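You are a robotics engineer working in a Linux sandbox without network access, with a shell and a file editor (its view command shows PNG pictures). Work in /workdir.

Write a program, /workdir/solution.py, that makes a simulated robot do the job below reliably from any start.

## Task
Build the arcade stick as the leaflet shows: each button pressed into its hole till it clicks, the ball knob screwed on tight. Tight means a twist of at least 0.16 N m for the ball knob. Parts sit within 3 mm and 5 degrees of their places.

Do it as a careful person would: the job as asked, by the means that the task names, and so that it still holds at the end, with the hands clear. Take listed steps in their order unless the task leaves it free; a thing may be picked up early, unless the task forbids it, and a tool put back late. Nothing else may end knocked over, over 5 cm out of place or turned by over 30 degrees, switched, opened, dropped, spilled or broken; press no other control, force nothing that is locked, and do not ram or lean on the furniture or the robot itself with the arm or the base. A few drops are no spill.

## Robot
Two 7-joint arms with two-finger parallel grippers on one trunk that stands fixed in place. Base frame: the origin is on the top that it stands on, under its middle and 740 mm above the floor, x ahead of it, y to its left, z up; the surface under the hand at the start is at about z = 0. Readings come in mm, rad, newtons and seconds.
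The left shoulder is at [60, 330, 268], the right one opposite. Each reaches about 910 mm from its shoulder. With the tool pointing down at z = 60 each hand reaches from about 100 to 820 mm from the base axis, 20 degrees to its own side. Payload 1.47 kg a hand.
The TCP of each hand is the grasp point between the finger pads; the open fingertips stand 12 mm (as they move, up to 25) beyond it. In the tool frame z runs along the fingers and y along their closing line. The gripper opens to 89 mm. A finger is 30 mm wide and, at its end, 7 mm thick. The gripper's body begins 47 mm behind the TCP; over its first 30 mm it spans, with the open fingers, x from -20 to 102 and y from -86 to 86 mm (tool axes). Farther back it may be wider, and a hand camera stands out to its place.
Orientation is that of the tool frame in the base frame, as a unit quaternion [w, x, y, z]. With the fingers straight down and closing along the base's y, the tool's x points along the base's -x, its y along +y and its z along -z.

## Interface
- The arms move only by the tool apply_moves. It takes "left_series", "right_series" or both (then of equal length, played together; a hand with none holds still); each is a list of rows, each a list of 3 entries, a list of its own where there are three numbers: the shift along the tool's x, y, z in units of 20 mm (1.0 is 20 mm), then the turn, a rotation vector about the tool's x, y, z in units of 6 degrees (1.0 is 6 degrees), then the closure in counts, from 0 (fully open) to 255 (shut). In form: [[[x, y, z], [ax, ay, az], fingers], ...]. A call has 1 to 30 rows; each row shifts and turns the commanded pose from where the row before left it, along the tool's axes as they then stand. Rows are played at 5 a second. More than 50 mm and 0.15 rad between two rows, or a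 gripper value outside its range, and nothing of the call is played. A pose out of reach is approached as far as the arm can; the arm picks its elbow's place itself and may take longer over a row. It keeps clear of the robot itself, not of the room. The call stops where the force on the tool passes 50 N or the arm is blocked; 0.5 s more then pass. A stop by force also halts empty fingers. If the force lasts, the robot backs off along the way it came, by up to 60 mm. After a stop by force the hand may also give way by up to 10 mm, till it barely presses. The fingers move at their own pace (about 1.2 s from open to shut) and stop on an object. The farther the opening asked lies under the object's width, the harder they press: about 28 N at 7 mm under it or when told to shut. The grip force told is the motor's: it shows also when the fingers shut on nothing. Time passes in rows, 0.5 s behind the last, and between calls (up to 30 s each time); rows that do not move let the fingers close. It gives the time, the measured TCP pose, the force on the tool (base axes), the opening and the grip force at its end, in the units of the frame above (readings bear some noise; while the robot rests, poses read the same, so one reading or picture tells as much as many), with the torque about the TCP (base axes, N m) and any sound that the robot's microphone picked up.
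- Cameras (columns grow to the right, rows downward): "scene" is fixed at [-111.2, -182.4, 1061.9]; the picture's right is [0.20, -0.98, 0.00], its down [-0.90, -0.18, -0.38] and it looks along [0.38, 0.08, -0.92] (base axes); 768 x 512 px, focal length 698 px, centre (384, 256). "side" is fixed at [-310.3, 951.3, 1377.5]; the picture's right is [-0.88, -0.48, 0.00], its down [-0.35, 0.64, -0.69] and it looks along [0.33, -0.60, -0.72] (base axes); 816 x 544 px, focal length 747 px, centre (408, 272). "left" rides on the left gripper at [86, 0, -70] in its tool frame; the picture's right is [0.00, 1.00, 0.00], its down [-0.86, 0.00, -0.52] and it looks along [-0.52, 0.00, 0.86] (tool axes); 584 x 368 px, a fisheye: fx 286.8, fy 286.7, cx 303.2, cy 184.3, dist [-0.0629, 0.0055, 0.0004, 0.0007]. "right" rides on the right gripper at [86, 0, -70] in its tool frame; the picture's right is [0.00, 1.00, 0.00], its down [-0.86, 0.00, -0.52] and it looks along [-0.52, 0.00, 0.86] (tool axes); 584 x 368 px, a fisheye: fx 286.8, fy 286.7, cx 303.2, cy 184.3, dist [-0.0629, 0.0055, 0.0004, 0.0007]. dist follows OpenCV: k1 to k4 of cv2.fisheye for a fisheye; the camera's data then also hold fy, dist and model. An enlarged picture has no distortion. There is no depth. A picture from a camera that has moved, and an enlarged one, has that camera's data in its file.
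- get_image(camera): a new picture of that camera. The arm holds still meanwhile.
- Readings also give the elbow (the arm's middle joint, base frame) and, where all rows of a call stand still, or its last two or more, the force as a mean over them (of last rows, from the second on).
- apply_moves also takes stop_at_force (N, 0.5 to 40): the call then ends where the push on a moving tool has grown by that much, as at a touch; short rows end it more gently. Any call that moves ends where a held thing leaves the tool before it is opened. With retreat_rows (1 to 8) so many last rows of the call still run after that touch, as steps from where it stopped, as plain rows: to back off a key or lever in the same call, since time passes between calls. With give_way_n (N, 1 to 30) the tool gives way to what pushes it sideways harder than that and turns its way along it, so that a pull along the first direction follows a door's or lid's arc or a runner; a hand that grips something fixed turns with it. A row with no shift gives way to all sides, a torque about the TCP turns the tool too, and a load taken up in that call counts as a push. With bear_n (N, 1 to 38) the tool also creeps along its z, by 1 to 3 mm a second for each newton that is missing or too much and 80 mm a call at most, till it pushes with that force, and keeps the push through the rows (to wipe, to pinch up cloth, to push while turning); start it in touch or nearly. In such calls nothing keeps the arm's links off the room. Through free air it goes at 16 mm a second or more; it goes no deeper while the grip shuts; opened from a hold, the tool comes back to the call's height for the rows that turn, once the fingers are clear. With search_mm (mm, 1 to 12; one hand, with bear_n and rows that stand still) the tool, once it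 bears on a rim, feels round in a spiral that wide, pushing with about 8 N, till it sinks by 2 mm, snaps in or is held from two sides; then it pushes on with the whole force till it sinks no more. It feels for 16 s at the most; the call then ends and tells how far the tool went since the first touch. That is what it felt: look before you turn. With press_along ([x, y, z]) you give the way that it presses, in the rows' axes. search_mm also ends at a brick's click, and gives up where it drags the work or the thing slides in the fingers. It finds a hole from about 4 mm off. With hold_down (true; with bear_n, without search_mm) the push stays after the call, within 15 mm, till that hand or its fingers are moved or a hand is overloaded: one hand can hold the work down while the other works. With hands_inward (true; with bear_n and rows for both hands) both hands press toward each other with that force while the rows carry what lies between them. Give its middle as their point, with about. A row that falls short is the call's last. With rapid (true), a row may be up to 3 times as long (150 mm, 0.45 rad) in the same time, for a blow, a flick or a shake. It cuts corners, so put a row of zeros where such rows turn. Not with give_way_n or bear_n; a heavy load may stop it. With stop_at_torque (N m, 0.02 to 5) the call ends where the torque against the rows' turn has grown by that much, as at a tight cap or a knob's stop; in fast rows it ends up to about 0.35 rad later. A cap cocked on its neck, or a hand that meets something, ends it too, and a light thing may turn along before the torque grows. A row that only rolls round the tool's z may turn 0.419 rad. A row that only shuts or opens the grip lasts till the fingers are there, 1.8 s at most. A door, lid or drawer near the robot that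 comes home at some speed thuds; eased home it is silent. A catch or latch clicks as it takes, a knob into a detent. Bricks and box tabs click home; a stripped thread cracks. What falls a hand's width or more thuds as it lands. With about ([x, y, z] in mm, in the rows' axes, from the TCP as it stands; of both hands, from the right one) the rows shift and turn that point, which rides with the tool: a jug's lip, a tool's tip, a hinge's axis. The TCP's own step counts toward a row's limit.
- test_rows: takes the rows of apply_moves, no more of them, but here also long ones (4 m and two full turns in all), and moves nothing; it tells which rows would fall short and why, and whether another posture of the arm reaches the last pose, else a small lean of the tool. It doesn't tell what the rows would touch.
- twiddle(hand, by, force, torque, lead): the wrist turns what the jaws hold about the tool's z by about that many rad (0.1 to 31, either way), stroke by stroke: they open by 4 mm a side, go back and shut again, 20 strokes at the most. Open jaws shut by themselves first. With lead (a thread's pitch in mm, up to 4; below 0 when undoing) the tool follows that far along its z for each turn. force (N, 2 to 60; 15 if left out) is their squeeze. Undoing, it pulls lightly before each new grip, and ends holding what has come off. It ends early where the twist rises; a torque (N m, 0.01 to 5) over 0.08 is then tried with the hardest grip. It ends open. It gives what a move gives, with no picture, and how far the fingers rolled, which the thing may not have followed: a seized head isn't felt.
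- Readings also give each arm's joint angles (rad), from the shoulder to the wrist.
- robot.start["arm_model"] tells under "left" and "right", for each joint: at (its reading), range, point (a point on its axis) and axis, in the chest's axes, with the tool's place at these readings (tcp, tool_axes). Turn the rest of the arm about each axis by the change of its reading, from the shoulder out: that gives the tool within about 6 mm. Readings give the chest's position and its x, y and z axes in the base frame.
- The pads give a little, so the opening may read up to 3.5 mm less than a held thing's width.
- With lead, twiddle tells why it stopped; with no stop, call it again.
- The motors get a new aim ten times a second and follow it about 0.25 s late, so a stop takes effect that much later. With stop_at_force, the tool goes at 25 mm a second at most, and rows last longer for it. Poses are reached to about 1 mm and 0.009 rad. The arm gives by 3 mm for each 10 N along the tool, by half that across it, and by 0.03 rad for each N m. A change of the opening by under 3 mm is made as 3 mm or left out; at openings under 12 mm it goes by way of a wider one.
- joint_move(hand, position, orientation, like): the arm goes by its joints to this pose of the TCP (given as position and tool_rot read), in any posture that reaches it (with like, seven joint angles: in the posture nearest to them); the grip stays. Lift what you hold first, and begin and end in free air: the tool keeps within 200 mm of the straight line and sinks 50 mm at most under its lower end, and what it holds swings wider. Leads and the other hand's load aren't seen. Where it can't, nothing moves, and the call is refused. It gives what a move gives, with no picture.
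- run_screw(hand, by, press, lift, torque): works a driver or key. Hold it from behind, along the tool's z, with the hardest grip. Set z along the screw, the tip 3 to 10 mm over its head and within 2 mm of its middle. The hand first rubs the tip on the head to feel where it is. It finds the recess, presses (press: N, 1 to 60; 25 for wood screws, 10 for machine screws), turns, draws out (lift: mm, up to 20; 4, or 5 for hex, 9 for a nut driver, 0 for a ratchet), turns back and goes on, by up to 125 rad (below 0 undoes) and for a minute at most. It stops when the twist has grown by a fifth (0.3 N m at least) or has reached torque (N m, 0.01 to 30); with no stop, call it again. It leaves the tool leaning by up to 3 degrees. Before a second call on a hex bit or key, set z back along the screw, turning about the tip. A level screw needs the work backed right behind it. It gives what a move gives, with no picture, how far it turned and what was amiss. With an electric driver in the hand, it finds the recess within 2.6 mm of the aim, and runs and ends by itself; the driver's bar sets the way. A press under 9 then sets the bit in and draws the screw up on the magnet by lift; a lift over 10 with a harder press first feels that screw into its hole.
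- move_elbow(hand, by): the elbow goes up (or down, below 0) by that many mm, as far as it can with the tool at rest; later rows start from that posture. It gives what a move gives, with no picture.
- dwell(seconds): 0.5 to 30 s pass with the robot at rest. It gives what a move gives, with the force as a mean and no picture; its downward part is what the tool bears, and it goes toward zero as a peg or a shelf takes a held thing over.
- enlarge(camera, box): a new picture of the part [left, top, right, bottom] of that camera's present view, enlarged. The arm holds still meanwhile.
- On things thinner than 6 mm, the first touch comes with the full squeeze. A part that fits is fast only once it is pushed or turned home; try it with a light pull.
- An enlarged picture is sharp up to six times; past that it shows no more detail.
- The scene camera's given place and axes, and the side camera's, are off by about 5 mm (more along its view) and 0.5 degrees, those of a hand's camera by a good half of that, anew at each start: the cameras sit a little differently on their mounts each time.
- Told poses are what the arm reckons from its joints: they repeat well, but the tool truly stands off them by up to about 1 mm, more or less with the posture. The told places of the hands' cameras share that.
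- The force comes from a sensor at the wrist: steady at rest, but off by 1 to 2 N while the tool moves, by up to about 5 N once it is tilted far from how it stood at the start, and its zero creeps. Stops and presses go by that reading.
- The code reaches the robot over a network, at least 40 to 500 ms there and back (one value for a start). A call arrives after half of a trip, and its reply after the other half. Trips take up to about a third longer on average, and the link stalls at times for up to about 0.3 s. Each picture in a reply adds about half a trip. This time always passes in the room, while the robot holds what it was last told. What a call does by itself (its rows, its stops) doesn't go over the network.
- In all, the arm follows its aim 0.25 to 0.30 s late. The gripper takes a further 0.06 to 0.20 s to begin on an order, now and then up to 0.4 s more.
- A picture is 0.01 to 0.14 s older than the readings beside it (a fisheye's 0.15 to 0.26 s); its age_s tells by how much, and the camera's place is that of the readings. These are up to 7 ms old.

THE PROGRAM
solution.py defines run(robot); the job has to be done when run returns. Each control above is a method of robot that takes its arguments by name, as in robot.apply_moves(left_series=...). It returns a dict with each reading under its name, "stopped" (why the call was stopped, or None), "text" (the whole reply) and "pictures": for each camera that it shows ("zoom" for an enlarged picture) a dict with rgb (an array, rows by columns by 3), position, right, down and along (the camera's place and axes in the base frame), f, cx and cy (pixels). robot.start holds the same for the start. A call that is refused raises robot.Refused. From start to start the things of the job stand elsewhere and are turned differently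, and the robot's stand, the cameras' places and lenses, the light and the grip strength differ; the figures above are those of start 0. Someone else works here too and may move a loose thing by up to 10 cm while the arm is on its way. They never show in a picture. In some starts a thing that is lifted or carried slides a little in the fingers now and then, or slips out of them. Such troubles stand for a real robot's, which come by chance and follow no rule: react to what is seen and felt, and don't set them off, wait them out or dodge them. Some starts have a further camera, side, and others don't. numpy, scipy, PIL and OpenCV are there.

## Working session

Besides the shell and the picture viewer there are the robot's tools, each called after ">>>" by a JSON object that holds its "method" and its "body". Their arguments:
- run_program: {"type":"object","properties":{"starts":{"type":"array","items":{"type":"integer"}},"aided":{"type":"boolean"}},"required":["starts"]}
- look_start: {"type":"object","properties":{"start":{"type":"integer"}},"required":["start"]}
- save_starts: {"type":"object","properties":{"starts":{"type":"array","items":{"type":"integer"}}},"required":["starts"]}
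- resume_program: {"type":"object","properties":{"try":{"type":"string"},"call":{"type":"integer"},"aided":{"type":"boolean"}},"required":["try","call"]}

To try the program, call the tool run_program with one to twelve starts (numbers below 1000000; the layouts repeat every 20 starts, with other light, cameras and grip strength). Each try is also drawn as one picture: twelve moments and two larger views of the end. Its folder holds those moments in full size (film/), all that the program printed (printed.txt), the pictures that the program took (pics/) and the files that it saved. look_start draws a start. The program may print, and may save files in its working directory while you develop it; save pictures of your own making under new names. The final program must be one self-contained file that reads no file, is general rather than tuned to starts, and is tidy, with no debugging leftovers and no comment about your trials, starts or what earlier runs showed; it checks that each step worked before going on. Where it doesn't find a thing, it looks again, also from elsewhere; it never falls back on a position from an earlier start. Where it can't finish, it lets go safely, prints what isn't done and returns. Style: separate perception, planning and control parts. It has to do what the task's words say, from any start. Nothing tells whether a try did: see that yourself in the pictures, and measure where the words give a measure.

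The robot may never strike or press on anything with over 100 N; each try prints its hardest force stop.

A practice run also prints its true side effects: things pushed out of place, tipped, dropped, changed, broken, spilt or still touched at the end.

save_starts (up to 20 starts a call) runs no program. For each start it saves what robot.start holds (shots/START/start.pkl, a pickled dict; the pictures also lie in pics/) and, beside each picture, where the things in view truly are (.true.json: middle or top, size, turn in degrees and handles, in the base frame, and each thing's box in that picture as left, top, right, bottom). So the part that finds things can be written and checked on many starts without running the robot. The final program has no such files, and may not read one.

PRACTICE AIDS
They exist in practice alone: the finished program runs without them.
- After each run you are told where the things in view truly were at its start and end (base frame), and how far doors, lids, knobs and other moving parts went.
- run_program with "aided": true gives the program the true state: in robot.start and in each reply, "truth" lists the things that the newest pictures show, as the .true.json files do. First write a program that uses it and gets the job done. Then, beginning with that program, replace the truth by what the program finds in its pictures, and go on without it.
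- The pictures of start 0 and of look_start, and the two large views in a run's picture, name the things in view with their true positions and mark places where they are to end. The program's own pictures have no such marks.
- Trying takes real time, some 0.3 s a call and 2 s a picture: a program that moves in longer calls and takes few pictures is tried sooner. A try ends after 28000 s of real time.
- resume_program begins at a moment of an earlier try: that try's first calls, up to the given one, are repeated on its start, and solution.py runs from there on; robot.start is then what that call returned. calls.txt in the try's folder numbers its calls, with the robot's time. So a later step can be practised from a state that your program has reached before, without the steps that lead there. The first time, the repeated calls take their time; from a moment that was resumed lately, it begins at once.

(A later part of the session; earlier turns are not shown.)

View /workdir/tmp/scenes0.png

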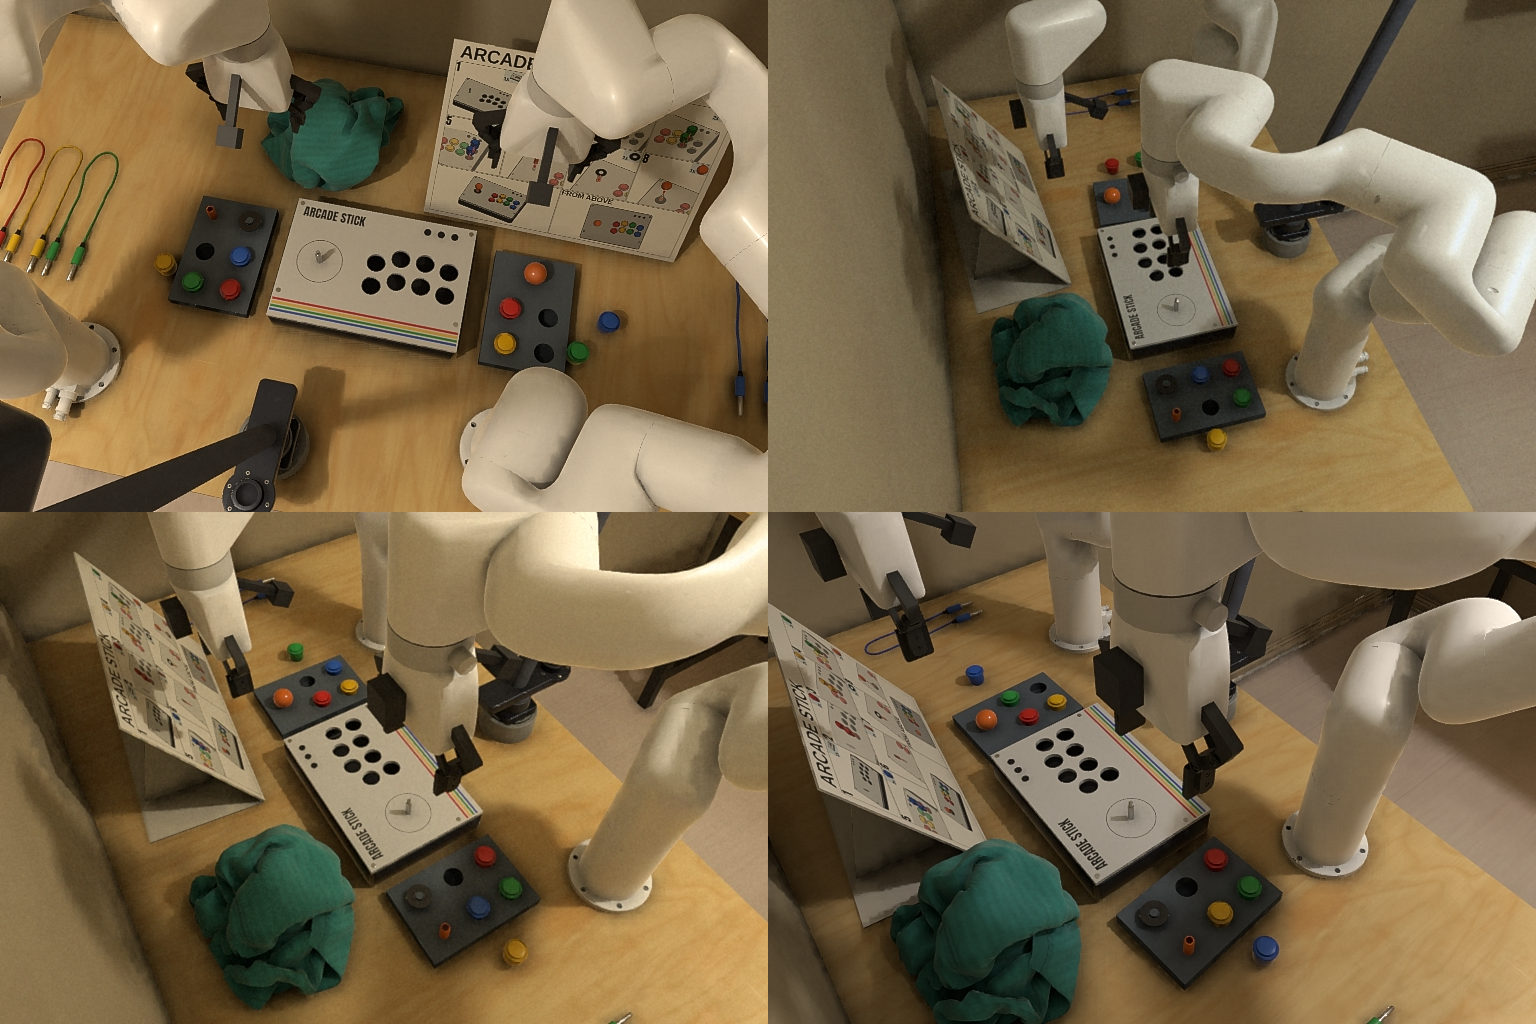

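View /workdir/tmp/scenes1.png

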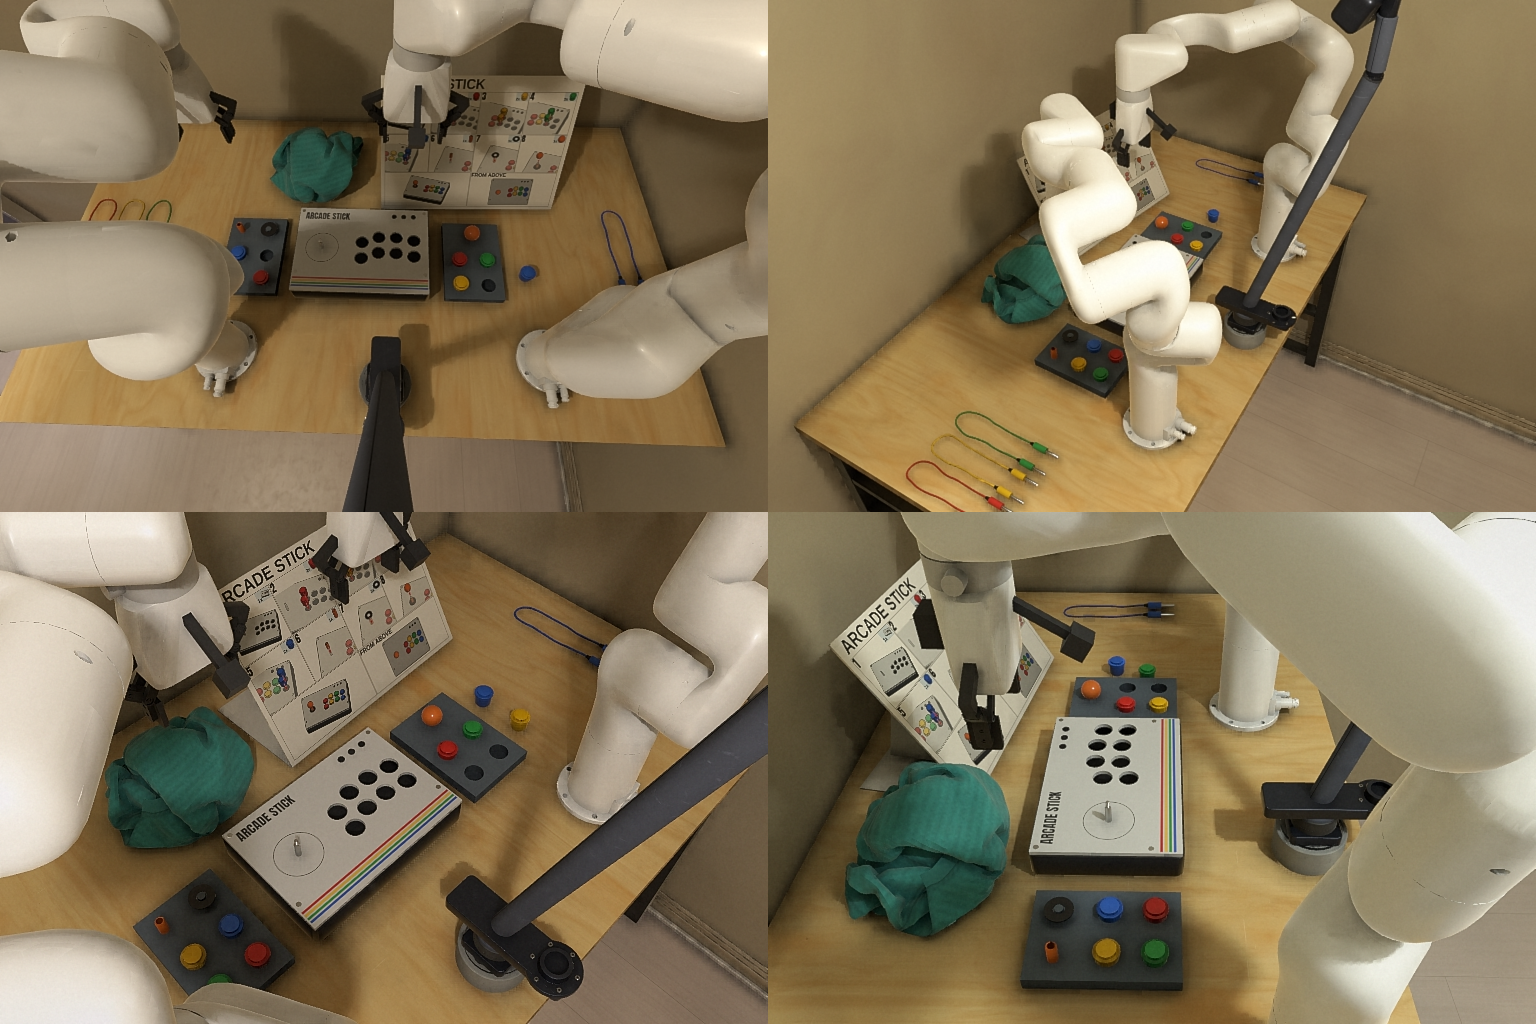

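View /workdir/tmp/scenes2.png

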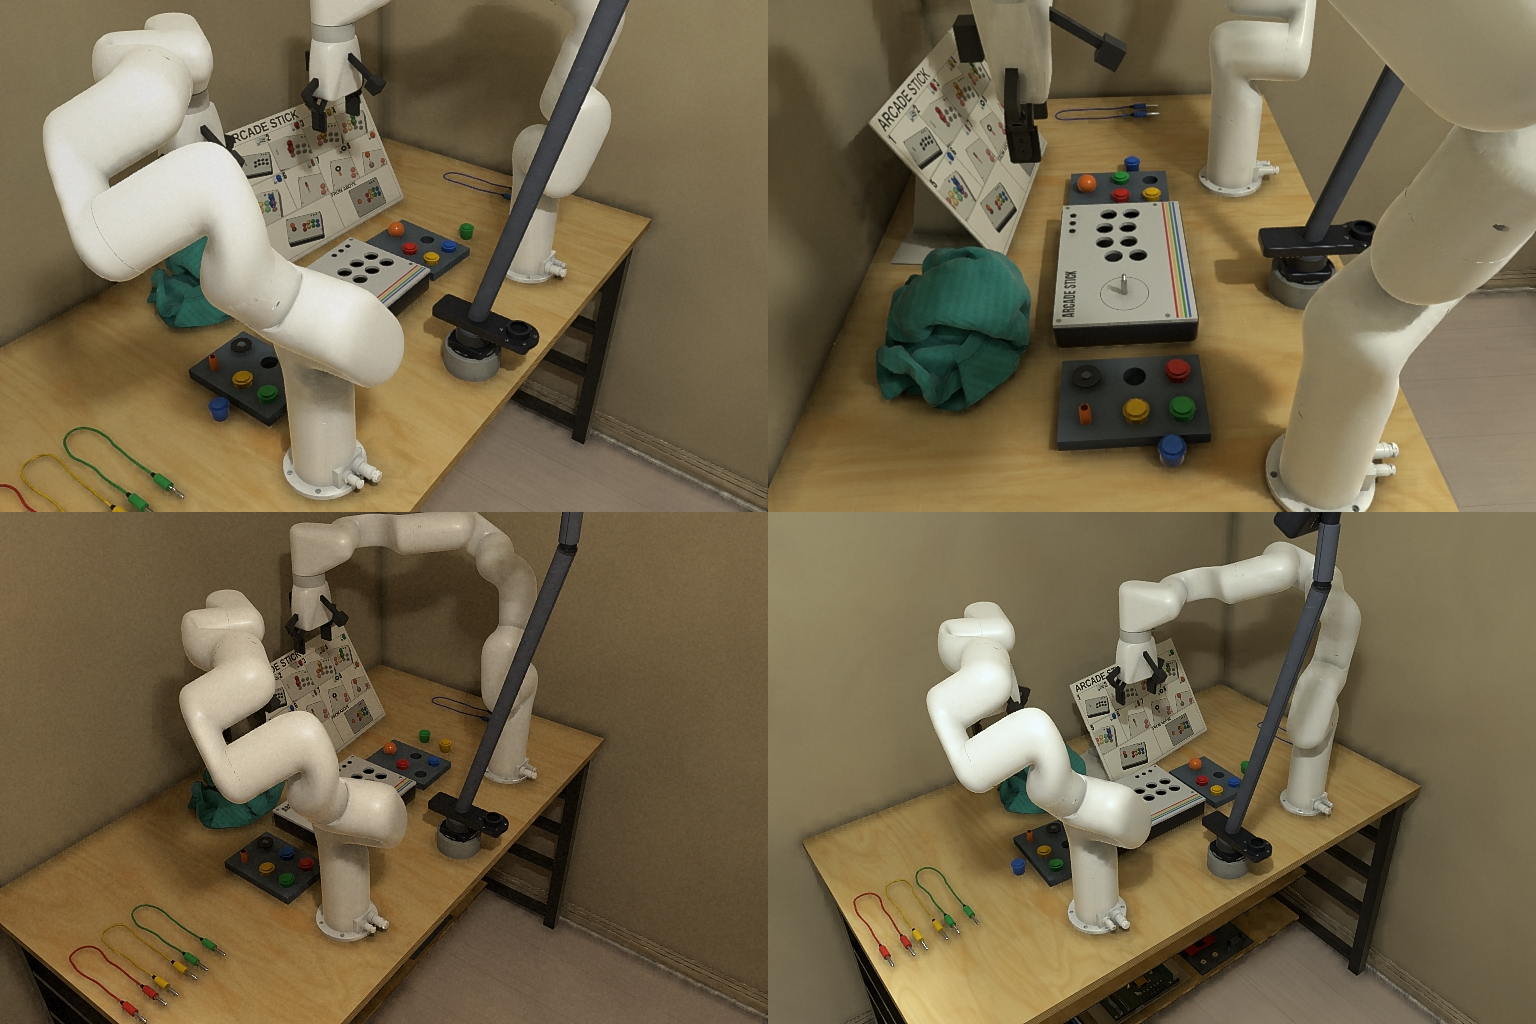

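View /workdir/tmp/scenes3.png

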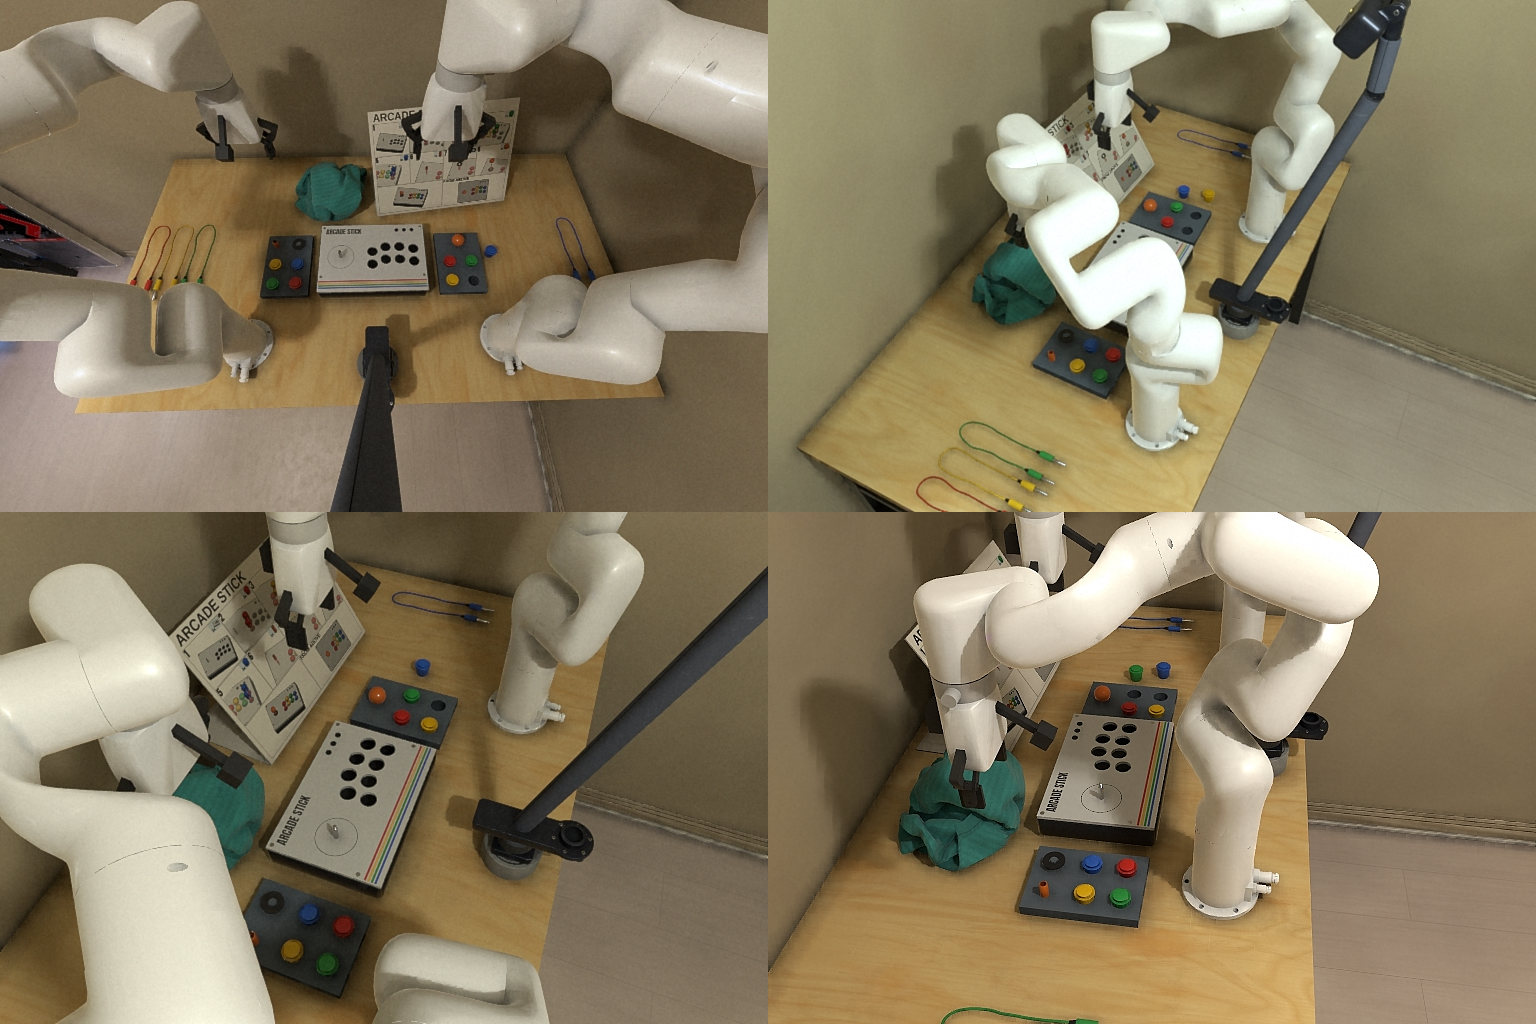

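View /workdir/tmp/scenes4.png

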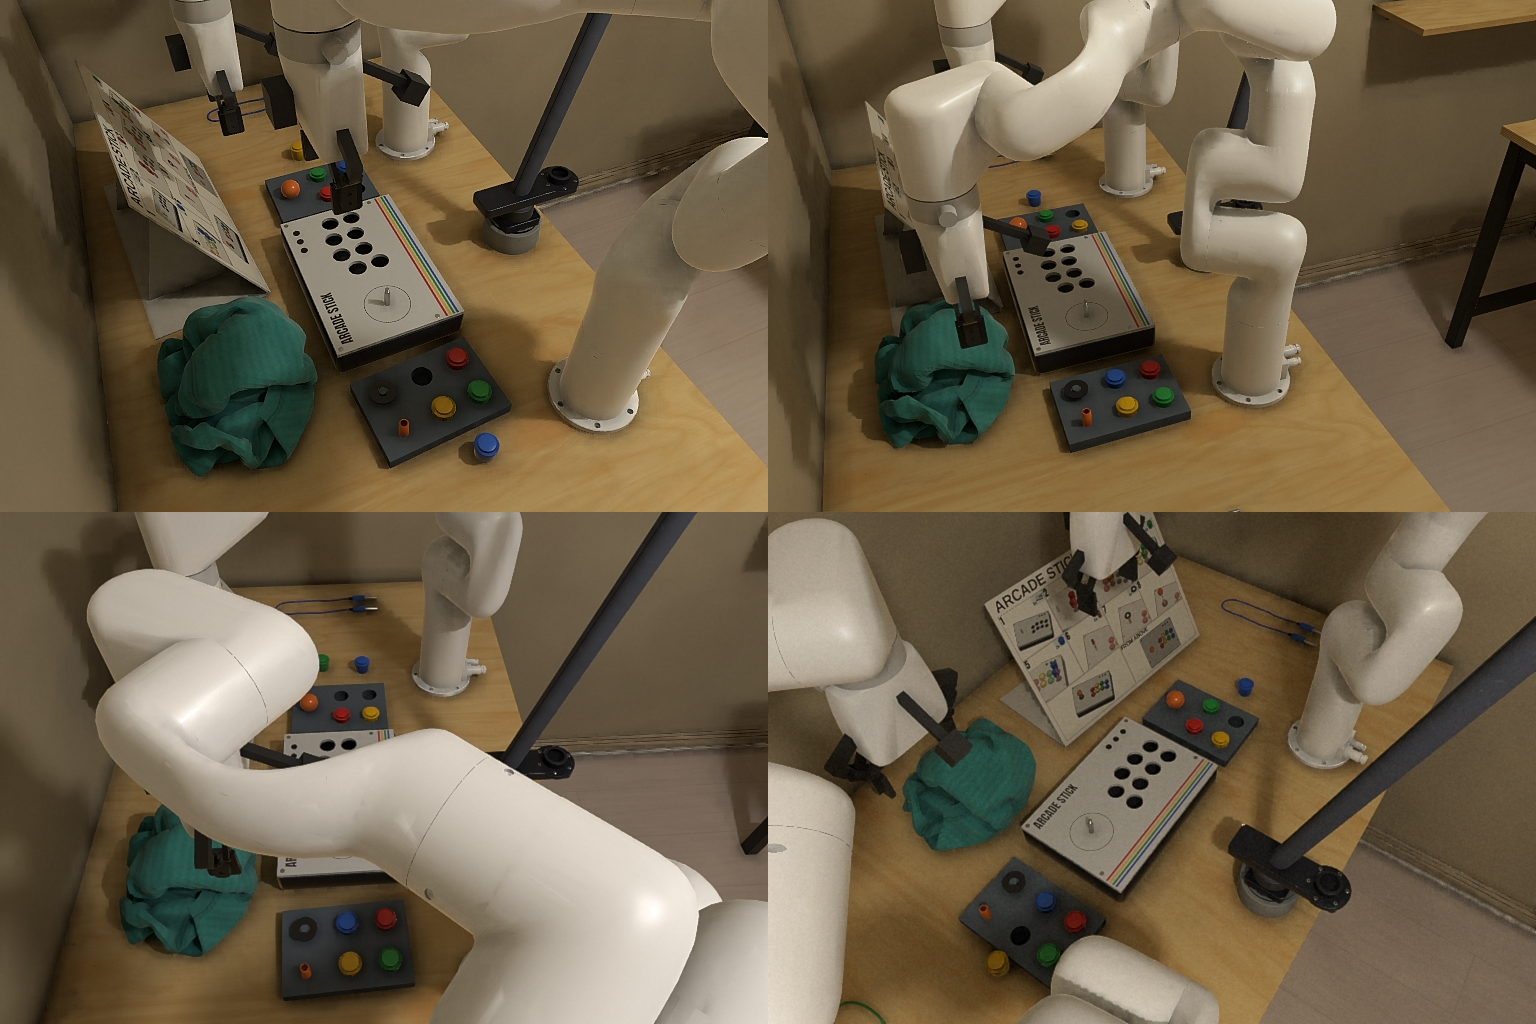

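```bash
cd /workdir; cat > tmp/truth.py <<'E'
import json,glob,pickle
def truth(i):
    out={}
    for f in glob.glob(f'/workdir/shots/{i}/pics/*.true.json'):
        for t in json.load(open(f))['things']:
            out[(t['name'],tuple(t['centre']))]=t
    return list(out.values())
if __name__=='__main__':
  for i in range(20):
    T=truth(i)
    s=pickle.load(open(f'/workdir/shots/{i}/start.pkl','rb'))
    print(i,list(s['pictures']),s['left_position'],s['right_position'], s['chest position'])
    print('   ',' | '.join(f"{t['name'].replace('arcade ','').replace(' button','').replace('stick ','')} {[int(c) for c in t['centre']]} {t.get('yaw')}"+(f" tilt{t['tilt']}" if t.get('tilt') else '') for t in sorted(T,key=lambda t:t['name'])))
E
python3 tmp/truth.py
```

```text
0 ['scene', 'right', 'left', 'side'] [382.5, 81.1, 285.5] [368.4, -279.8, 309.5] [0.0, 0.1, 268.1]
    case [282, -90, 45] -90.0 | leaflet [517, -357, 133] -91.0 | ball holder [277, -340, 14] -90.0 | ball knob [337, -340, 37] -90.0 | blue [273, 129, 20] -90.0 | blue [284, -464, 16] 23.0 | dust washer [337, 132, 29] -90.0 | green [215, 191, 20] -90.0 | green [226, -421, 16] 84.0 | red [215, 129, 20] -90.0 | red [273, -309, 20] -90.0 | shaft sleeve [337, 196, 33] -90.0 | sleeve holder [277, 160, 16] -90.0 | teal t-shirt [530, 34, 46] None | yellow [238, 247, 16] -34.0 | yellow [215, -309, 20] -90.0
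1 ['scene', 'right', 'left', 'side'] [321.7, 222.5, 366.5] [455.1, -84.9, 279.3] [0.0, -0.1, 267.9]
    case [282, 60, 45] -90.0 | leaflet [577, -193, 133] -84.0 | ball holder [272, -183, 14] -94.0 | ball knob [332, -187, 37] -94.0 | blue [273, 279, 20] -90.0 | blue [208, -209, 20] -94.0 | dust washer [337, 282, 29] -90.0 | green [215, 341, 20] -90.0 | green [238, -302, 16] 27.0 | red [215, 279, 20] -90.0 | red [309, -296, 16] -23.0 | shaft sleeve [337, 346, 33] -90.0 | sleeve holder [277, 310, 16] -90.0 | teal t-shirt [530, 184, 46] None | yellow [281, 401, 16] 130.0 | yellow [213, -147, 20] -94.0
2 ['scene', 'right', 'left', 'side'] [340.7, 193.4, 348.2] [448.0, -116.0, 272.8] [0.2, 0.1, 268.1]
    case [282, 10, 45] -90.0 | leaflet [527, -292, 133] -97.0 | ball holder [277, -240, 14] -90.0 | ball knob [337, -240, 37] -90.0 | blue [275, 276, 20] 142.0 | blue [215, -271, 20] -90.0 | dust washer [338, 217, 29] -90.0 | green [216, 276, 20] -90.0 | green [254, -360, 16] -58.0 | red [216, 214, 20] -90.0 | red [273, -209, 20] -90.0 | shaft sleeve [338, 281, 33] -90.0 | sleeve holder [278, 245, 16] -90.0 | teal t-shirt [530, 134, 46] None | yellow [267, 354, 16] 114.0 | yellow [215, -209, 20] -90.0
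3 ['scene', 'right', 'left', 'side'] [351.9, 301.3, 363.9] [461.6, -29.9, 358.5] [-0.0, 0.0, 268.0]
    case [282, 60, 45] -90.0 | leaflet [533, -150, 133] -97.0 | ball holder [285, -183, 14] -88.0 | ball knob [345, -181, 37] -88.0 | blue [259, 403, 16] -112.0 | blue [297, -324, 16] 80.0 | dust washer [342, 279, 29] -85.0 | green [216, 327, 20] -85.0 | green [282, -215, 20] -88.0 | red [221, 265, 20] -85.0 | red [279, -153, 20] -88.0 | shaft sleeve [337, 343, 33] -85.0 | sleeve holder [280, 302, 16] -85.0 | teal t-shirt [530, 184, 46] None | yellow [273, 332, 20] -85.0 | yellow [222, -155, 20] -88.0
4 ['scene', 'right', 'left', 'side'] [403.5, 350.1, 265.1] [389.4, -35.9, 290.1] [-0.1, -0.1, 267.9]
    case [282, 60, 45] -90.0 | leaflet [520, -185, 133] -89.0 | ball holder [277, -190, 14] -90.0 | ball knob [337, -190, 37] -90.0 | blue [274, 341, 20] 87.0 | blue [246, -310, 16] 23.0 | dust washer [337, 282, 29] -90.0 | green [215, 341, 20] -90.0 | green [273, -221, 20] -90.0 | red [215, 279, 20] -90.0 | red [273, -159, 20] -90.0 | shaft sleeve [337, 346, 33] -90.0 | sleeve holder [277, 310, 16] -90.0 | teal t-shirt [530, 184, 46] None | yellow [271, 399, 16] -88.0 | yellow [215, -159, 20] -90.0
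5 ['scene', 'right', 'left', 'side'] [351.4, 172.0, 322.8] [372.3, -121.1, 321.6] [-0.1, -0.1, 267.9]
    case [282, 10, 45] -90.0 | leaflet [556, -211, 133] -101.0 | ball holder [295, -232, 14] -89.0 | ball knob [355, -231, 37] -89.0 | blue [273, 229, 20] -90.0 | blue [256, -353, 16] 155.0 | dust washer [337, 232, 29] -90.0 | green [215, 291, 20] -90.0 | green [291, -263, 20] -89.0 | red [215, 229, 20] -90.0 | red [290, -201, 20] -89.0 | shaft sleeve [337, 296, 33] -90.0 | sleeve holder [277, 260, 16] -90.0 | teal t-shirt [530, 134, 46] None | yellow [273, 291, 20] -90.0 | yellow [232, -202, 20] -89.0
6 ['scene', 'right', 'left', 'side'] [366.6, 137.5, 351.1] [426.0, -180.5, 301.3] [-0.0, 0.0, 267.9]
    case [282, 10, 45] -90.0 | leaflet [547, -220, 133] -87.0 | ball holder [277, -240, 14] -90.0 | ball knob [337, -240, 37] -90.0 | blue [273, 229, 20] -90.0 | blue [316, -351, 16] 153.0 | dust washer [337, 232, 29] -90.0 | green [215, 291, 20] -90.0 | green [273, -271, 20] -90.0 | red [215, 229, 20] -90.0 | red [273, -209, 20] -90.0 | shaft sleeve [337, 296, 33] -90.0 | sleeve holder [277, 260, 16] -90.0 | teal t-shirt [530, 134, 46] None | yellow [273, 291, 20] -90.0 | yellow [236, -352, 16] -131.0
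7 ['scene', 'right', 'left', 'side'] [384.3, 75.6, 299.4] [358.4, -292.8, 365.9] [-0.0, 0.1, 268.2]
    case [282, -90, 45] -90.0 | leaflet [555, -304, 133] -99.0 | ball holder [277, -340, 14] -90.0 | ball knob [337, -340, 37] -90.0 | blue [273, 129, 20] -90.0 | blue [297, -450, 16] 83.0 | dust washer [337, 132, 29] -90.0 | green [215, 191, 20] -90.0 | green [238, -424, 16] 37.0 | red [215, 129, 20] -90.0 | red [273, -309, 20] -90.0 | shaft sleeve [337, 196, 33] -90.0 | sleeve holder [277, 160, 16] -90.0 | teal t-shirt [530, 34, 46] None | yellow [273, 191, 20] -90.0 | yellow [215, -309, 20] -90.0
8 ['scene', 'right', 'left', 'side'] [409.9, 215.3, 302.9] [378.7, -100.1, 338.6] [0.1, -0.1, 268.1]
    case [282, 10, 45] -90.0 | leaflet [552, -216, 133] -94.0 | ball holder [279, -238, 14] -94.0 | ball knob [339, -242, 37] -94.0 | blue [262, 355, 16] 174.0 | blue [215, -264, 20] -94.0 | dust washer [337, 232, 29] -90.0 | green [215, 291, 20] -90.0 | green [224, -356, 16] 29.0 | red [215, 229, 20] -90.0 | red [277, -207, 20] -94.0 | shaft sleeve [337, 296, 33] -90.0 | sleeve holder [277, 260, 16] -90.0 | teal t-shirt [530, 134, 46] None | yellow [273, 291, 20] -90.0 | yellow [219, -202, 20] -94.0
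9 ['scene', 'right', 'left', 'side'] [377.2, 107.5, 354.3] [400.1, -232.1, 327.3] [0.2, -0.1, 268.0]
    case [282, -40, 45] -90.0 | leaflet [558, -306, 133] -96.0 | ball holder [285, -281, 14] -91.0 | ball knob [345, -282, 37] -91.0 | blue [232, 295, 16] -120.0 | blue [256, -376, 16] -6.0 | dust washer [337, 182, 29] -90.0 | green [215, 241, 20] -90.0 | green [281, -312, 20] -91.0 | red [215, 179, 20] -90.0 | red [281, -250, 20] -91.0 | shaft sleeve [337, 246, 33] -90.0 | sleeve holder [277, 210, 16] -90.0 | teal t-shirt [530, 84, 46] None | yellow [273, 241, 20] -90.0 | yellow [223, -250, 20] -91.0
10 ['scene', 'right', 'left', 'side'] [379.8, 263.9, 312.1] [498.3, -89.6, 338.9] [-0.1, 0.2, 267.9]
    case [282, 60, 45] -90.0 | leaflet [566, -155, 133] -85.0 | ball holder [277, -190, 14] -90.0 | ball knob [337, -190, 37] -90.0 | blue [273, 279, 20] -90.0 | blue [215, -221, 20] -90.0 | dust washer [337, 282, 29] -90.0 | green [215, 341, 20] -90.0 | green [315, -324, 16] -28.0 | red [215, 279, 20] -90.0 | red [273, -159, 20] -90.0 | shaft sleeve [337, 346, 33] -90.0 | sleeve holder [277, 310, 16] -90.0 | teal t-shirt [530, 184, 46] None | yellow [273, 341, 20] -90.0 | yellow [241, -316, 16] 165.0
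11 ['scene', 'right', 'left', 'side'] [410.1, 341.9, 307.9] [390.6, -29.3, 282.7] [-0.2, -0.2, 268.1]
    case [282, 60, 45] -90.0 | leaflet [551, -156, 133] -79.0 | ball holder [277, -190, 14] -90.0 | ball knob [337, -190, 37] -90.0 | blue [280, 397, 16] -135.0 | blue [215, -221, 20] -90.0 | dust washer [340, 265, 29] -94.0 | green [222, 332, 20] -94.0 | green [258, -311, 16] 41.0 | red [218, 270, 20] -94.0 | red [273, -159, 20] -90.0 | shaft sleeve [344, 329, 33] -94.0 | sleeve holder [282, 297, 16] -94.0 | teal t-shirt [530, 184, 46] None | yellow [280, 328, 20] -94.0 | yellow [215, -159, 20] -90.0
12 ['scene', 'right', 'left', 'side'] [448.2, 290.8, 275.2] [366.0, -139.2, 349.7] [-0.0, 0.1, 267.9]
    case [282, 10, 45] -90.0 | leaflet [570, -201, 133] -83.0 | ball holder [277, -240, 14] -90.0 | ball knob [337, -240, 37] -90.0 | blue [274, 222, 20] -90.0 | blue [307, -335, 16] 15.0 | dust washer [338, 226, 29] -90.0 | green [215, 284, 20] -90.0 | green [273, -271, 20] -90.0 | red [216, 222, 20] -90.0 | red [273, -209, 20] -90.0 | shaft sleeve [337, 290, 33] -90.0 | sleeve holder [277, 253, 16] -90.0 | teal t-shirt [530, 134, 46] None | yellow [273, 284, 20] -90.0 | yellow [215, -209, 20] -90.0
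13 ['scene', 'right', 'left', 'side'] [433.9, 161.8, 280.3] [376.8, -106.2, 368.2] [0.1, 0.1, 267.8]
    case [282, 10, 45] -90.0 | leaflet [542, -223, 133] -95.0 | ball holder [291, -237, 14] -88.0 | ball knob [351, -236, 37] -88.0 | blue [273, 229, 20] -90.0 | blue [299, -344, 16] 71.0 | dust washer [337, 232, 29] -90.0 | green [215, 291, 20] -90.0 | green [288, -268, 20] -88.0 | red [215, 229, 20] -90.0 | red [286, -206, 20] -88.0 | shaft sleeve [337, 296, 33] -90.0 | sleeve holder [277, 260, 16] -90.0 | teal t-shirt [530, 134, 46] None | yellow [273, 291, 20] -90.0 | yellow [231, -360, 16] -172.0
14 ['scene', 'right', 'left', 'side'] [393.6, 242.4, 341.9] [381.6, -90.1, 332.9] [0.0, -0.1, 267.6]
    case [282, 10, 45] -90.0 | leaflet [556, -243, 133] -94.0 | ball holder [277, -240, 14] -90.0 | ball knob [337, -240, 37] -90.0 | blue [273, 229, 20] -90.0 | blue [280, -367, 16] -83.0 | dust washer [337, 232, 29] -90.0 | green [215, 291, 20] -90.0 | green [273, -271, 20] -90.0 | red [215, 229, 20] -90.0 | red [273, -209, 20] -90.0 | shaft sleeve [337, 296, 33] -90.0 | sleeve holder [277, 260, 16] -90.0 | teal t-shirt [530, 134, 46] None | yellow [273, 291, 20] -90.0 | yellow [215, -209, 20] -90.0
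15 ['scene', 'right', 'left', 'side'] [397.0, 396.1, 268.9] [388.7, 43.3, 351.8] [-0.0, -0.0, 268.1]
    case [282, 110, 45] -90.0 | ball knob [345, -134, 37] -91.0 | blue [273, 329, 20] -90.0 | blue [230, -271, 16] -22.0 | dust washer [337, 332, 29] -90.0 | green [215, 391, 20] -90.0 | green [290, -251, 16] -158.0 | green jack plug [217, 598, 7] -101.0 tilt90 | green lead [344, 620, 3] None | red [215, 329, 20] -90.0 | red [281, -102, 20] -91.0 | shaft sleeve [337, 396, 33] -90.0 | sleeve holder [277, 360, 16] -90.0 | teal t-shirt [530, 234, 46] None | yellow [273, 391, 20] -90.0 | yellow [223, -101, 20] -91.0
16 ['scene', 'right', 'left', 'side'] [364.7, 142.9, 365.8] [428.5, -176.9, 273.2] [0.1, -0.1, 268.0]
    case [282, 10, 45] -90.0 | leaflet [552, -234, 133] -84.0 | ball holder [277, -240, 14] -90.0 | ball knob [337, -240, 37] -90.0 | blue [246, 349, 16] 166.0 | blue [215, -271, 20] -90.0 | dust washer [342, 224, 29] -87.0 | green [217, 276, 20] -87.0 | green [273, -271, 20] -90.0 | red [221, 214, 20] -87.0 | red [273, -209, 20] -90.0 | shaft sleeve [339, 288, 33] -87.0 | sleeve holder [281, 249, 16] -87.0 | teal t-shirt [530, 134, 46] None | yellow [275, 279, 20] -87.0 | yellow [282, -373, 16] 149.0
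17 ['scene', 'right', 'left', 'side'] [472.4, 352.3, 285.6] [390.2, -31.1, 333.1] [-0.0, -0.1, 267.9]
    case [282, 60, 45] -90.0 | leaflet [513, -180, 133] -87.0 | ball holder [277, -190, 14] -90.0 | ball knob [337, -190, 37] -90.0 | blue [273, 279, 20] -90.0 | blue [279, -318, 16] -130.0 | dust washer [337, 282, 29] -90.0 | green [215, 341, 20] -90.0 | green [273, -221, 20] -90.0 | red [215, 279, 20] -90.0 | red [273, -159, 20] -90.0 | shaft sleeve [337, 346, 33] -90.0 | sleeve holder [277, 310, 16] -90.0 | teal t-shirt [530, 184, 46] None | yellow [273, 341, 20] -90.0 | yellow [215, -159, 20] -90.0
18 ['scene', 'right', 'left', 'side'] [388.4, 252.1, 346.0] [455.6, -80.0, 271.3] [0.1, -0.0, 268.0]
    case [282, 10, 45] -90.0 | leaflet [541, -283, 133] -94.0 | ball holder [281, -234, 14] -90.0 | ball knob [341, -234, 37] -90.0 | blue [278, 231, 20] -88.0 | blue [230, -362, 16] 106.0 | dust washer [342, 236, 29] -88.0 | green [218, 291, 20] -88.0 | green [316, -373, 16] 74.0 | red [220, 229, 20] -88.0 | red [277, -203, 20] -90.0 | shaft sleeve [340, 300, 33] -88.0 | sleeve holder [281, 262, 16] -88.0 | teal t-shirt [530, 134, 46] None | yellow [276, 293, 20] -88.0 | yellow [219, -203, 20] -90.0
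19 ['scene', 'right', 'left', 'side'] [379.7, 264.2, 359.3] [377.4, -104.6, 366.6] [-0.2, -0.1, 267.9]
    case [282, 10, 45] -90.0 | leaflet [532, -261, 133] -96.0 | ball holder [277, -240, 14] -90.0 | ball knob [337, -240, 37] -90.0 | blue [273, 229, 20] -90.0 | blue [247, -366, 16] 48.0 | dust washer [337, 232, 29] -90.0 | green [215, 291, 20] -90.0 | green [273, -271, 20] -90.0 | red [215, 229, 20] -90.0 | red [273, -209, 20] -90.0 | shaft sleeve [337, 296, 33] -90.0 | sleeve holder [277, 260, 16] -90.0 | teal t-shirt [530, 134, 46] None | yellow [272, 342, 16] -3.0 | yellow [215, -209, 20] -90.0
```

>>> {"method": "look_start", "body": {"start": 6}}

```text
time: 0.0
left_position: [366.6, 137.5, 351.1]
left_tool_rot: [0.0, 0.0, 1.0, 0.0]
left_force: [0.0, 0.0, 0.0]
left_torque: [0.0, 0.0, 0.0]
left_finger_gap: 88.8
left_finger_force: 0.0
left_joint angles: [1.068, -0.431, -0.396, 2.068, -0.162, 1.477, -2.419]
left_elbow: [40.0, 407.9, 554.8]
right_position: [426.0, -180.5, 301.3]
right_tool_rot: [-0.001, -0.001, 1.0, -0.001]
right_force: [0.0, 0.0, 0.0]
right_torque: [0.0, 0.0, 0.0]
right_finger_gap: 88.8
right_finger_force: 0.1
right_joint angles: [1.428, -0.468, -0.852, 2.105, -0.354, 1.372, -2.438]
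right_elbow: [84.9, -436.0, 545.0]
chest position: [-0.0, 0.0, 267.9]
chest axes: [[1.0, 0.0, 0.0], [0.0, 1.0, 0.0], [0.0, 0.0, 1.0]]
pictures: runs/002_start6/pics/000_scene.png, runs/002_start6/pics/000_right.png, runs/002_start6/pics/000_left.png, runs/002_start6/pics/000_side.png
```

View /workdir/runs/002_start6/pics/000_scene.png

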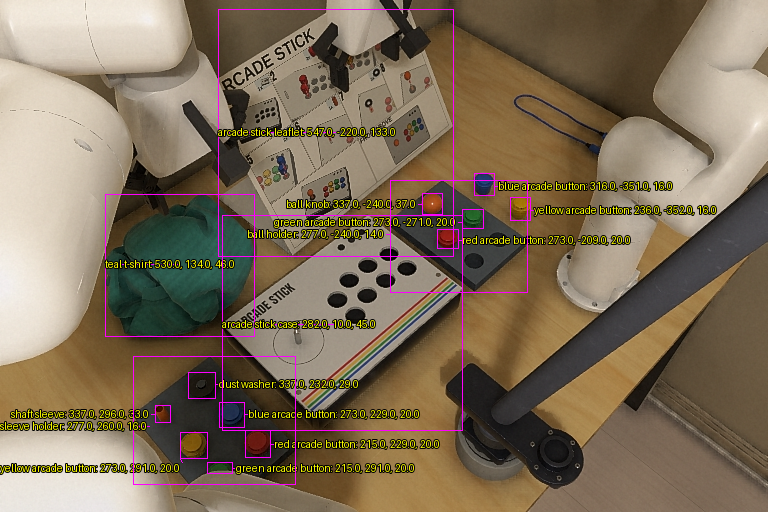

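```bash
cd /workdir; ls runs runs/*; python3 - <<'E'
import pickle,numpy as np
for i in range(20):
    s=pickle.load(open(f'/workdir/shots/{i}/start.pkl','rb'))
    print(i,[ (c,p['rgb'].shape[:2],p['f'],p['cx'],p['cy'],p.get('dist')) for c,p in s['pictures'].items() if c in('left','right')], s['left_joint angles'], s['right_joint angles'])
E
```

```text
runs:
002_start6

runs/002_start6:
pics
0 [('right', (368, 584), 286.8, 303.2, 184.3, array([-0.0629,  0.0055,  0.0004,  0.0007])), ('left', (368, 584), 286.8, 303.2, 184.3, array([-0.0629,  0.0055,  0.0004,  0.0007]))] [0.73, -0.239, -0.065, 2.124, -0.016, 1.257, -2.473] [1.241, -0.864, -0.717, 2.29, -0.527, 1.573, -2.417]
1 [('right', (368, 584), 286.8, 303.2, 184.3, array([-0.0629,  0.0055,  0.0004,  0.0007])), ('left', (368, 584), 286.8, 303.2, 184.3, array([-0.0629,  0.0055,  0.0004,  0.0007]))] [1.098, -0.75, -0.436, 2.197, -0.291, 1.642, -2.393] [0.459, -0.044, 0.094, 1.943, 0.005, 1.243, -2.588]
2 [('right', (368, 584), 286.8, 303.2, 184.3, array([-0.0629,  0.0055,  0.0004,  0.0007])), ('left', (368, 584), 286.8, 303.2, 184.3, array([-0.0629,  0.0055,  0.0004,  0.0007]))] [1.093, -0.641, -0.443, 2.197, -0.257, 1.541, -2.402] [0.644, -0.115, -0.133, 2.039, -0.016, 1.218, -2.625]
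3 [('right', (368, 584), 286.8, 303.2, 184.3, array([-0.0629,  0.0055,  0.0004,  0.0007])), ('left', (368, 584), 286.8, 303.2, 184.3, array([-0.0629,  0.0055,  0.0004,  0.0007]))] [1.107, -0.836, -0.595, 2.171, -0.433, 1.698, -2.517] [0.422, 0.089, 0.234, 1.564, -0.021, 1.491, -2.484]
4 [('right', (368, 584), 286.8, 303.2, 184.3, array([-0.0629,  0.0055,  0.0004,  0.0007])), ('left', (368, 584), 286.8, 303.2, 184.3, array([-0.0629,  0.0055,  0.0004,  0.0007]))] [-0.96, -0.635, 0.724, 2.346, 0.417, 1.323, 2.691] [0.654, -0.126, 0.07, 1.998, 0.01, 1.267, -2.421]
5 [('right', (368, 584), 286.8, 303.2, 184.3, array([-0.0629,  0.0055,  0.0004,  0.0007])), ('left', (368, 584), 286.8, 303.2, 184.3, array([-0.0629,  0.0055,  0.0004,  0.0007]))] [1.077, -0.567, -0.436, 2.232, -0.23, 1.438, -2.407] [1.101, -0.389, -0.419, 2.119, -0.159, 1.384, -2.402]
6 [('right', (368, 584), 286.8, 303.2, 184.3, array([-0.0629,  0.0055,  0.0004,  0.0007])), ('left', (368, 584), 286.8, 303.2, 184.3, array([-0.0629,  0.0055,  0.0004,  0.0007]))] [1.068, -0.431, -0.396, 2.068, -0.162, 1.477, -2.419] [1.428, -0.468, -0.852, 2.105, -0.354, 1.372, -2.438]
7 [('right', (368, 584), 286.8, 303.2, 184.3, array([-0.0629,  0.0055,  0.0004,  0.0007])), ('left', (368, 584), 286.8, 303.2, 184.3, array([-0.0629,  0.0055,  0.0004,  0.0007]))] [0.693, -0.225, -0.024, 2.073, -0.005, 1.293, -2.471] [1.297, -0.895, -0.665, 2.136, -0.511, 1.752, -2.405]
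8 [('right', (368, 584), 286.8, 303.2, 184.3, array([-0.0629,  0.0055,  0.0004,  0.0007])), ('left', (368, 584), 286.8, 303.2, 184.3, array([-0.0629,  0.0055,  0.0004,  0.0007]))] [1.449, -0.658, -0.853, 2.171, -0.483, 1.454, -2.368] [0.833, -0.295, -0.175, 2.021, -0.052, 1.41, -2.468]
9 [('right', (368, 584), 286.8, 303.2, 184.3, array([-0.0629,  0.0055,  0.0004,  0.0007])), ('left', (368, 584), 286.8, 303.2, 184.3, array([-0.0629,  0.0055,  0.0004,  0.0007]))] [0.869, -0.312, -0.213, 1.988, -0.065, 1.459, -2.466] [1.333, -0.66, -0.761, 2.143, -0.438, 1.515, -2.428]
10 [('right', (368, 584), 286.8, 303.2, 184.3, array([-0.0629,  0.0055,  0.0004,  0.0007])), ('left', (368, 584), 286.8, 303.2, 184.3, array([-0.0629,  0.0055,  0.0004,  0.0007]))] [1.168, -0.733, -0.682, 2.258, -0.438, 1.501, -2.485] [0.117, 0.08, 0.407, 1.635, -0.031, 1.433, -2.616]
11 [('right', (368, 584), 286.8, 303.2, 184.3, array([-0.0629,  0.0055,  0.0004,  0.0007])), ('left', (368, 584), 286.8, 303.2, 184.3, array([-0.0629,  0.0055,  0.0004,  0.0007]))] [1.07, -0.719, -0.801, 2.204, -0.494, 1.494, -2.691] [0.435, -0.11, 0.29, 2.0, 0.031, 1.246, -2.429]
12 [('right', (368, 584), 286.8, 303.2, 184.3, array([-0.0629,  0.0055,  0.0004,  0.0007])), ('left', (368, 584), 286.8, 303.2, 184.3, array([-0.0629,  0.0055,  0.0004,  0.0007]))] [1.286, -0.586, -0.958, 2.18, -0.483, 1.354, -2.613] [1.035, -0.433, -0.372, 2.079, -0.154, 1.47, -2.431]
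13 [('right', (368, 584), 286.8, 303.2, 184.3, array([-0.0629,  0.0055,  0.0004,  0.0007])), ('left', (368, 584), 286.8, 303.2, 184.3, array([-0.0629,  0.0055,  0.0004,  0.0007]))] [1.225, -0.312, -0.71, 2.126, -0.211, 1.26, -2.538] [0.923, -0.307, -0.253, 1.943, -0.075, 1.499, -2.454]
14 [('right', (368, 584), 286.8, 303.2, 184.3, array([-0.0629,  0.0055,  0.0004,  0.0007])), ('left', (368, 584), 286.8, 303.2, 184.3, array([-0.0629,  0.0055,  0.0004,  0.0007]))] [1.445, -0.768, -0.787, 2.114, -0.518, 1.62, -2.351] [0.796, -0.267, -0.133, 2.014, -0.037, 1.393, -2.468]
15 [('right', (368, 584), 286.8, 303.2, 184.3, array([-0.0629,  0.0055,  0.0004,  0.0007])), ('left', (368, 584), 286.8, 303.2, 184.3, array([-0.0629,  0.0055,  0.0004,  0.0007]))] [-0.52, -0.473, 0.274, 2.354, 0.131, 1.248, 2.826] [0.787, 0.072, 0.065, 1.602, -0.005, 1.468, -2.29]
16 [('right', (368, 584), 286.8, 303.2, 184.3, array([-0.0629,  0.0055,  0.0004,  0.0007])), ('left', (368, 584), 286.8, 303.2, 184.3, array([-0.0629,  0.0055,  0.0004,  0.0007]))] [1.059, -0.44, -0.386, 2.033, -0.162, 1.518, -2.426] [1.431, -0.449, -0.883, 2.171, -0.358, 1.285, -2.438]
17 [('right', (368, 584), 286.8, 303.2, 184.3, array([-0.0629,  0.0055,  0.0004,  0.0007])), ('left', (368, 584), 286.8, 303.2, 184.3, array([-0.0629,  0.0055,  0.0004,  0.0007]))] [-1.019, -0.349, 0.84, 2.1, 0.269, 1.292, 2.855] [0.667, -0.113, 0.065, 1.866, 0.007, 1.391, -2.412]
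18 [('right', (368, 584), 286.8, 303.2, 184.3, array([-0.0629,  0.0055,  0.0004,  0.0007])), ('left', (368, 584), 286.8, 303.2, 184.3, array([-0.0629,  0.0055,  0.0004,  0.0007]))] [1.328, -0.737, -0.731, 2.124, -0.466, 1.606, -2.417] [0.49, -0.03, 0.072, 1.95, 0.002, 1.223, -2.58]
19 [('right', (368, 584), 286.8, 303.2, 184.3, array([-0.0629,  0.0055,  0.0004,  0.0007])), ('left', (368, 584), 286.8, 303.2, 184.3, array([-0.0629,  0.0055,  0.0004,  0.0007]))] [1.445, -0.857, -0.747, 2.096, -0.548, 1.721, -2.332] [0.808, -0.297, -0.157, 1.944, -0.045, 1.491, -2.48]
```

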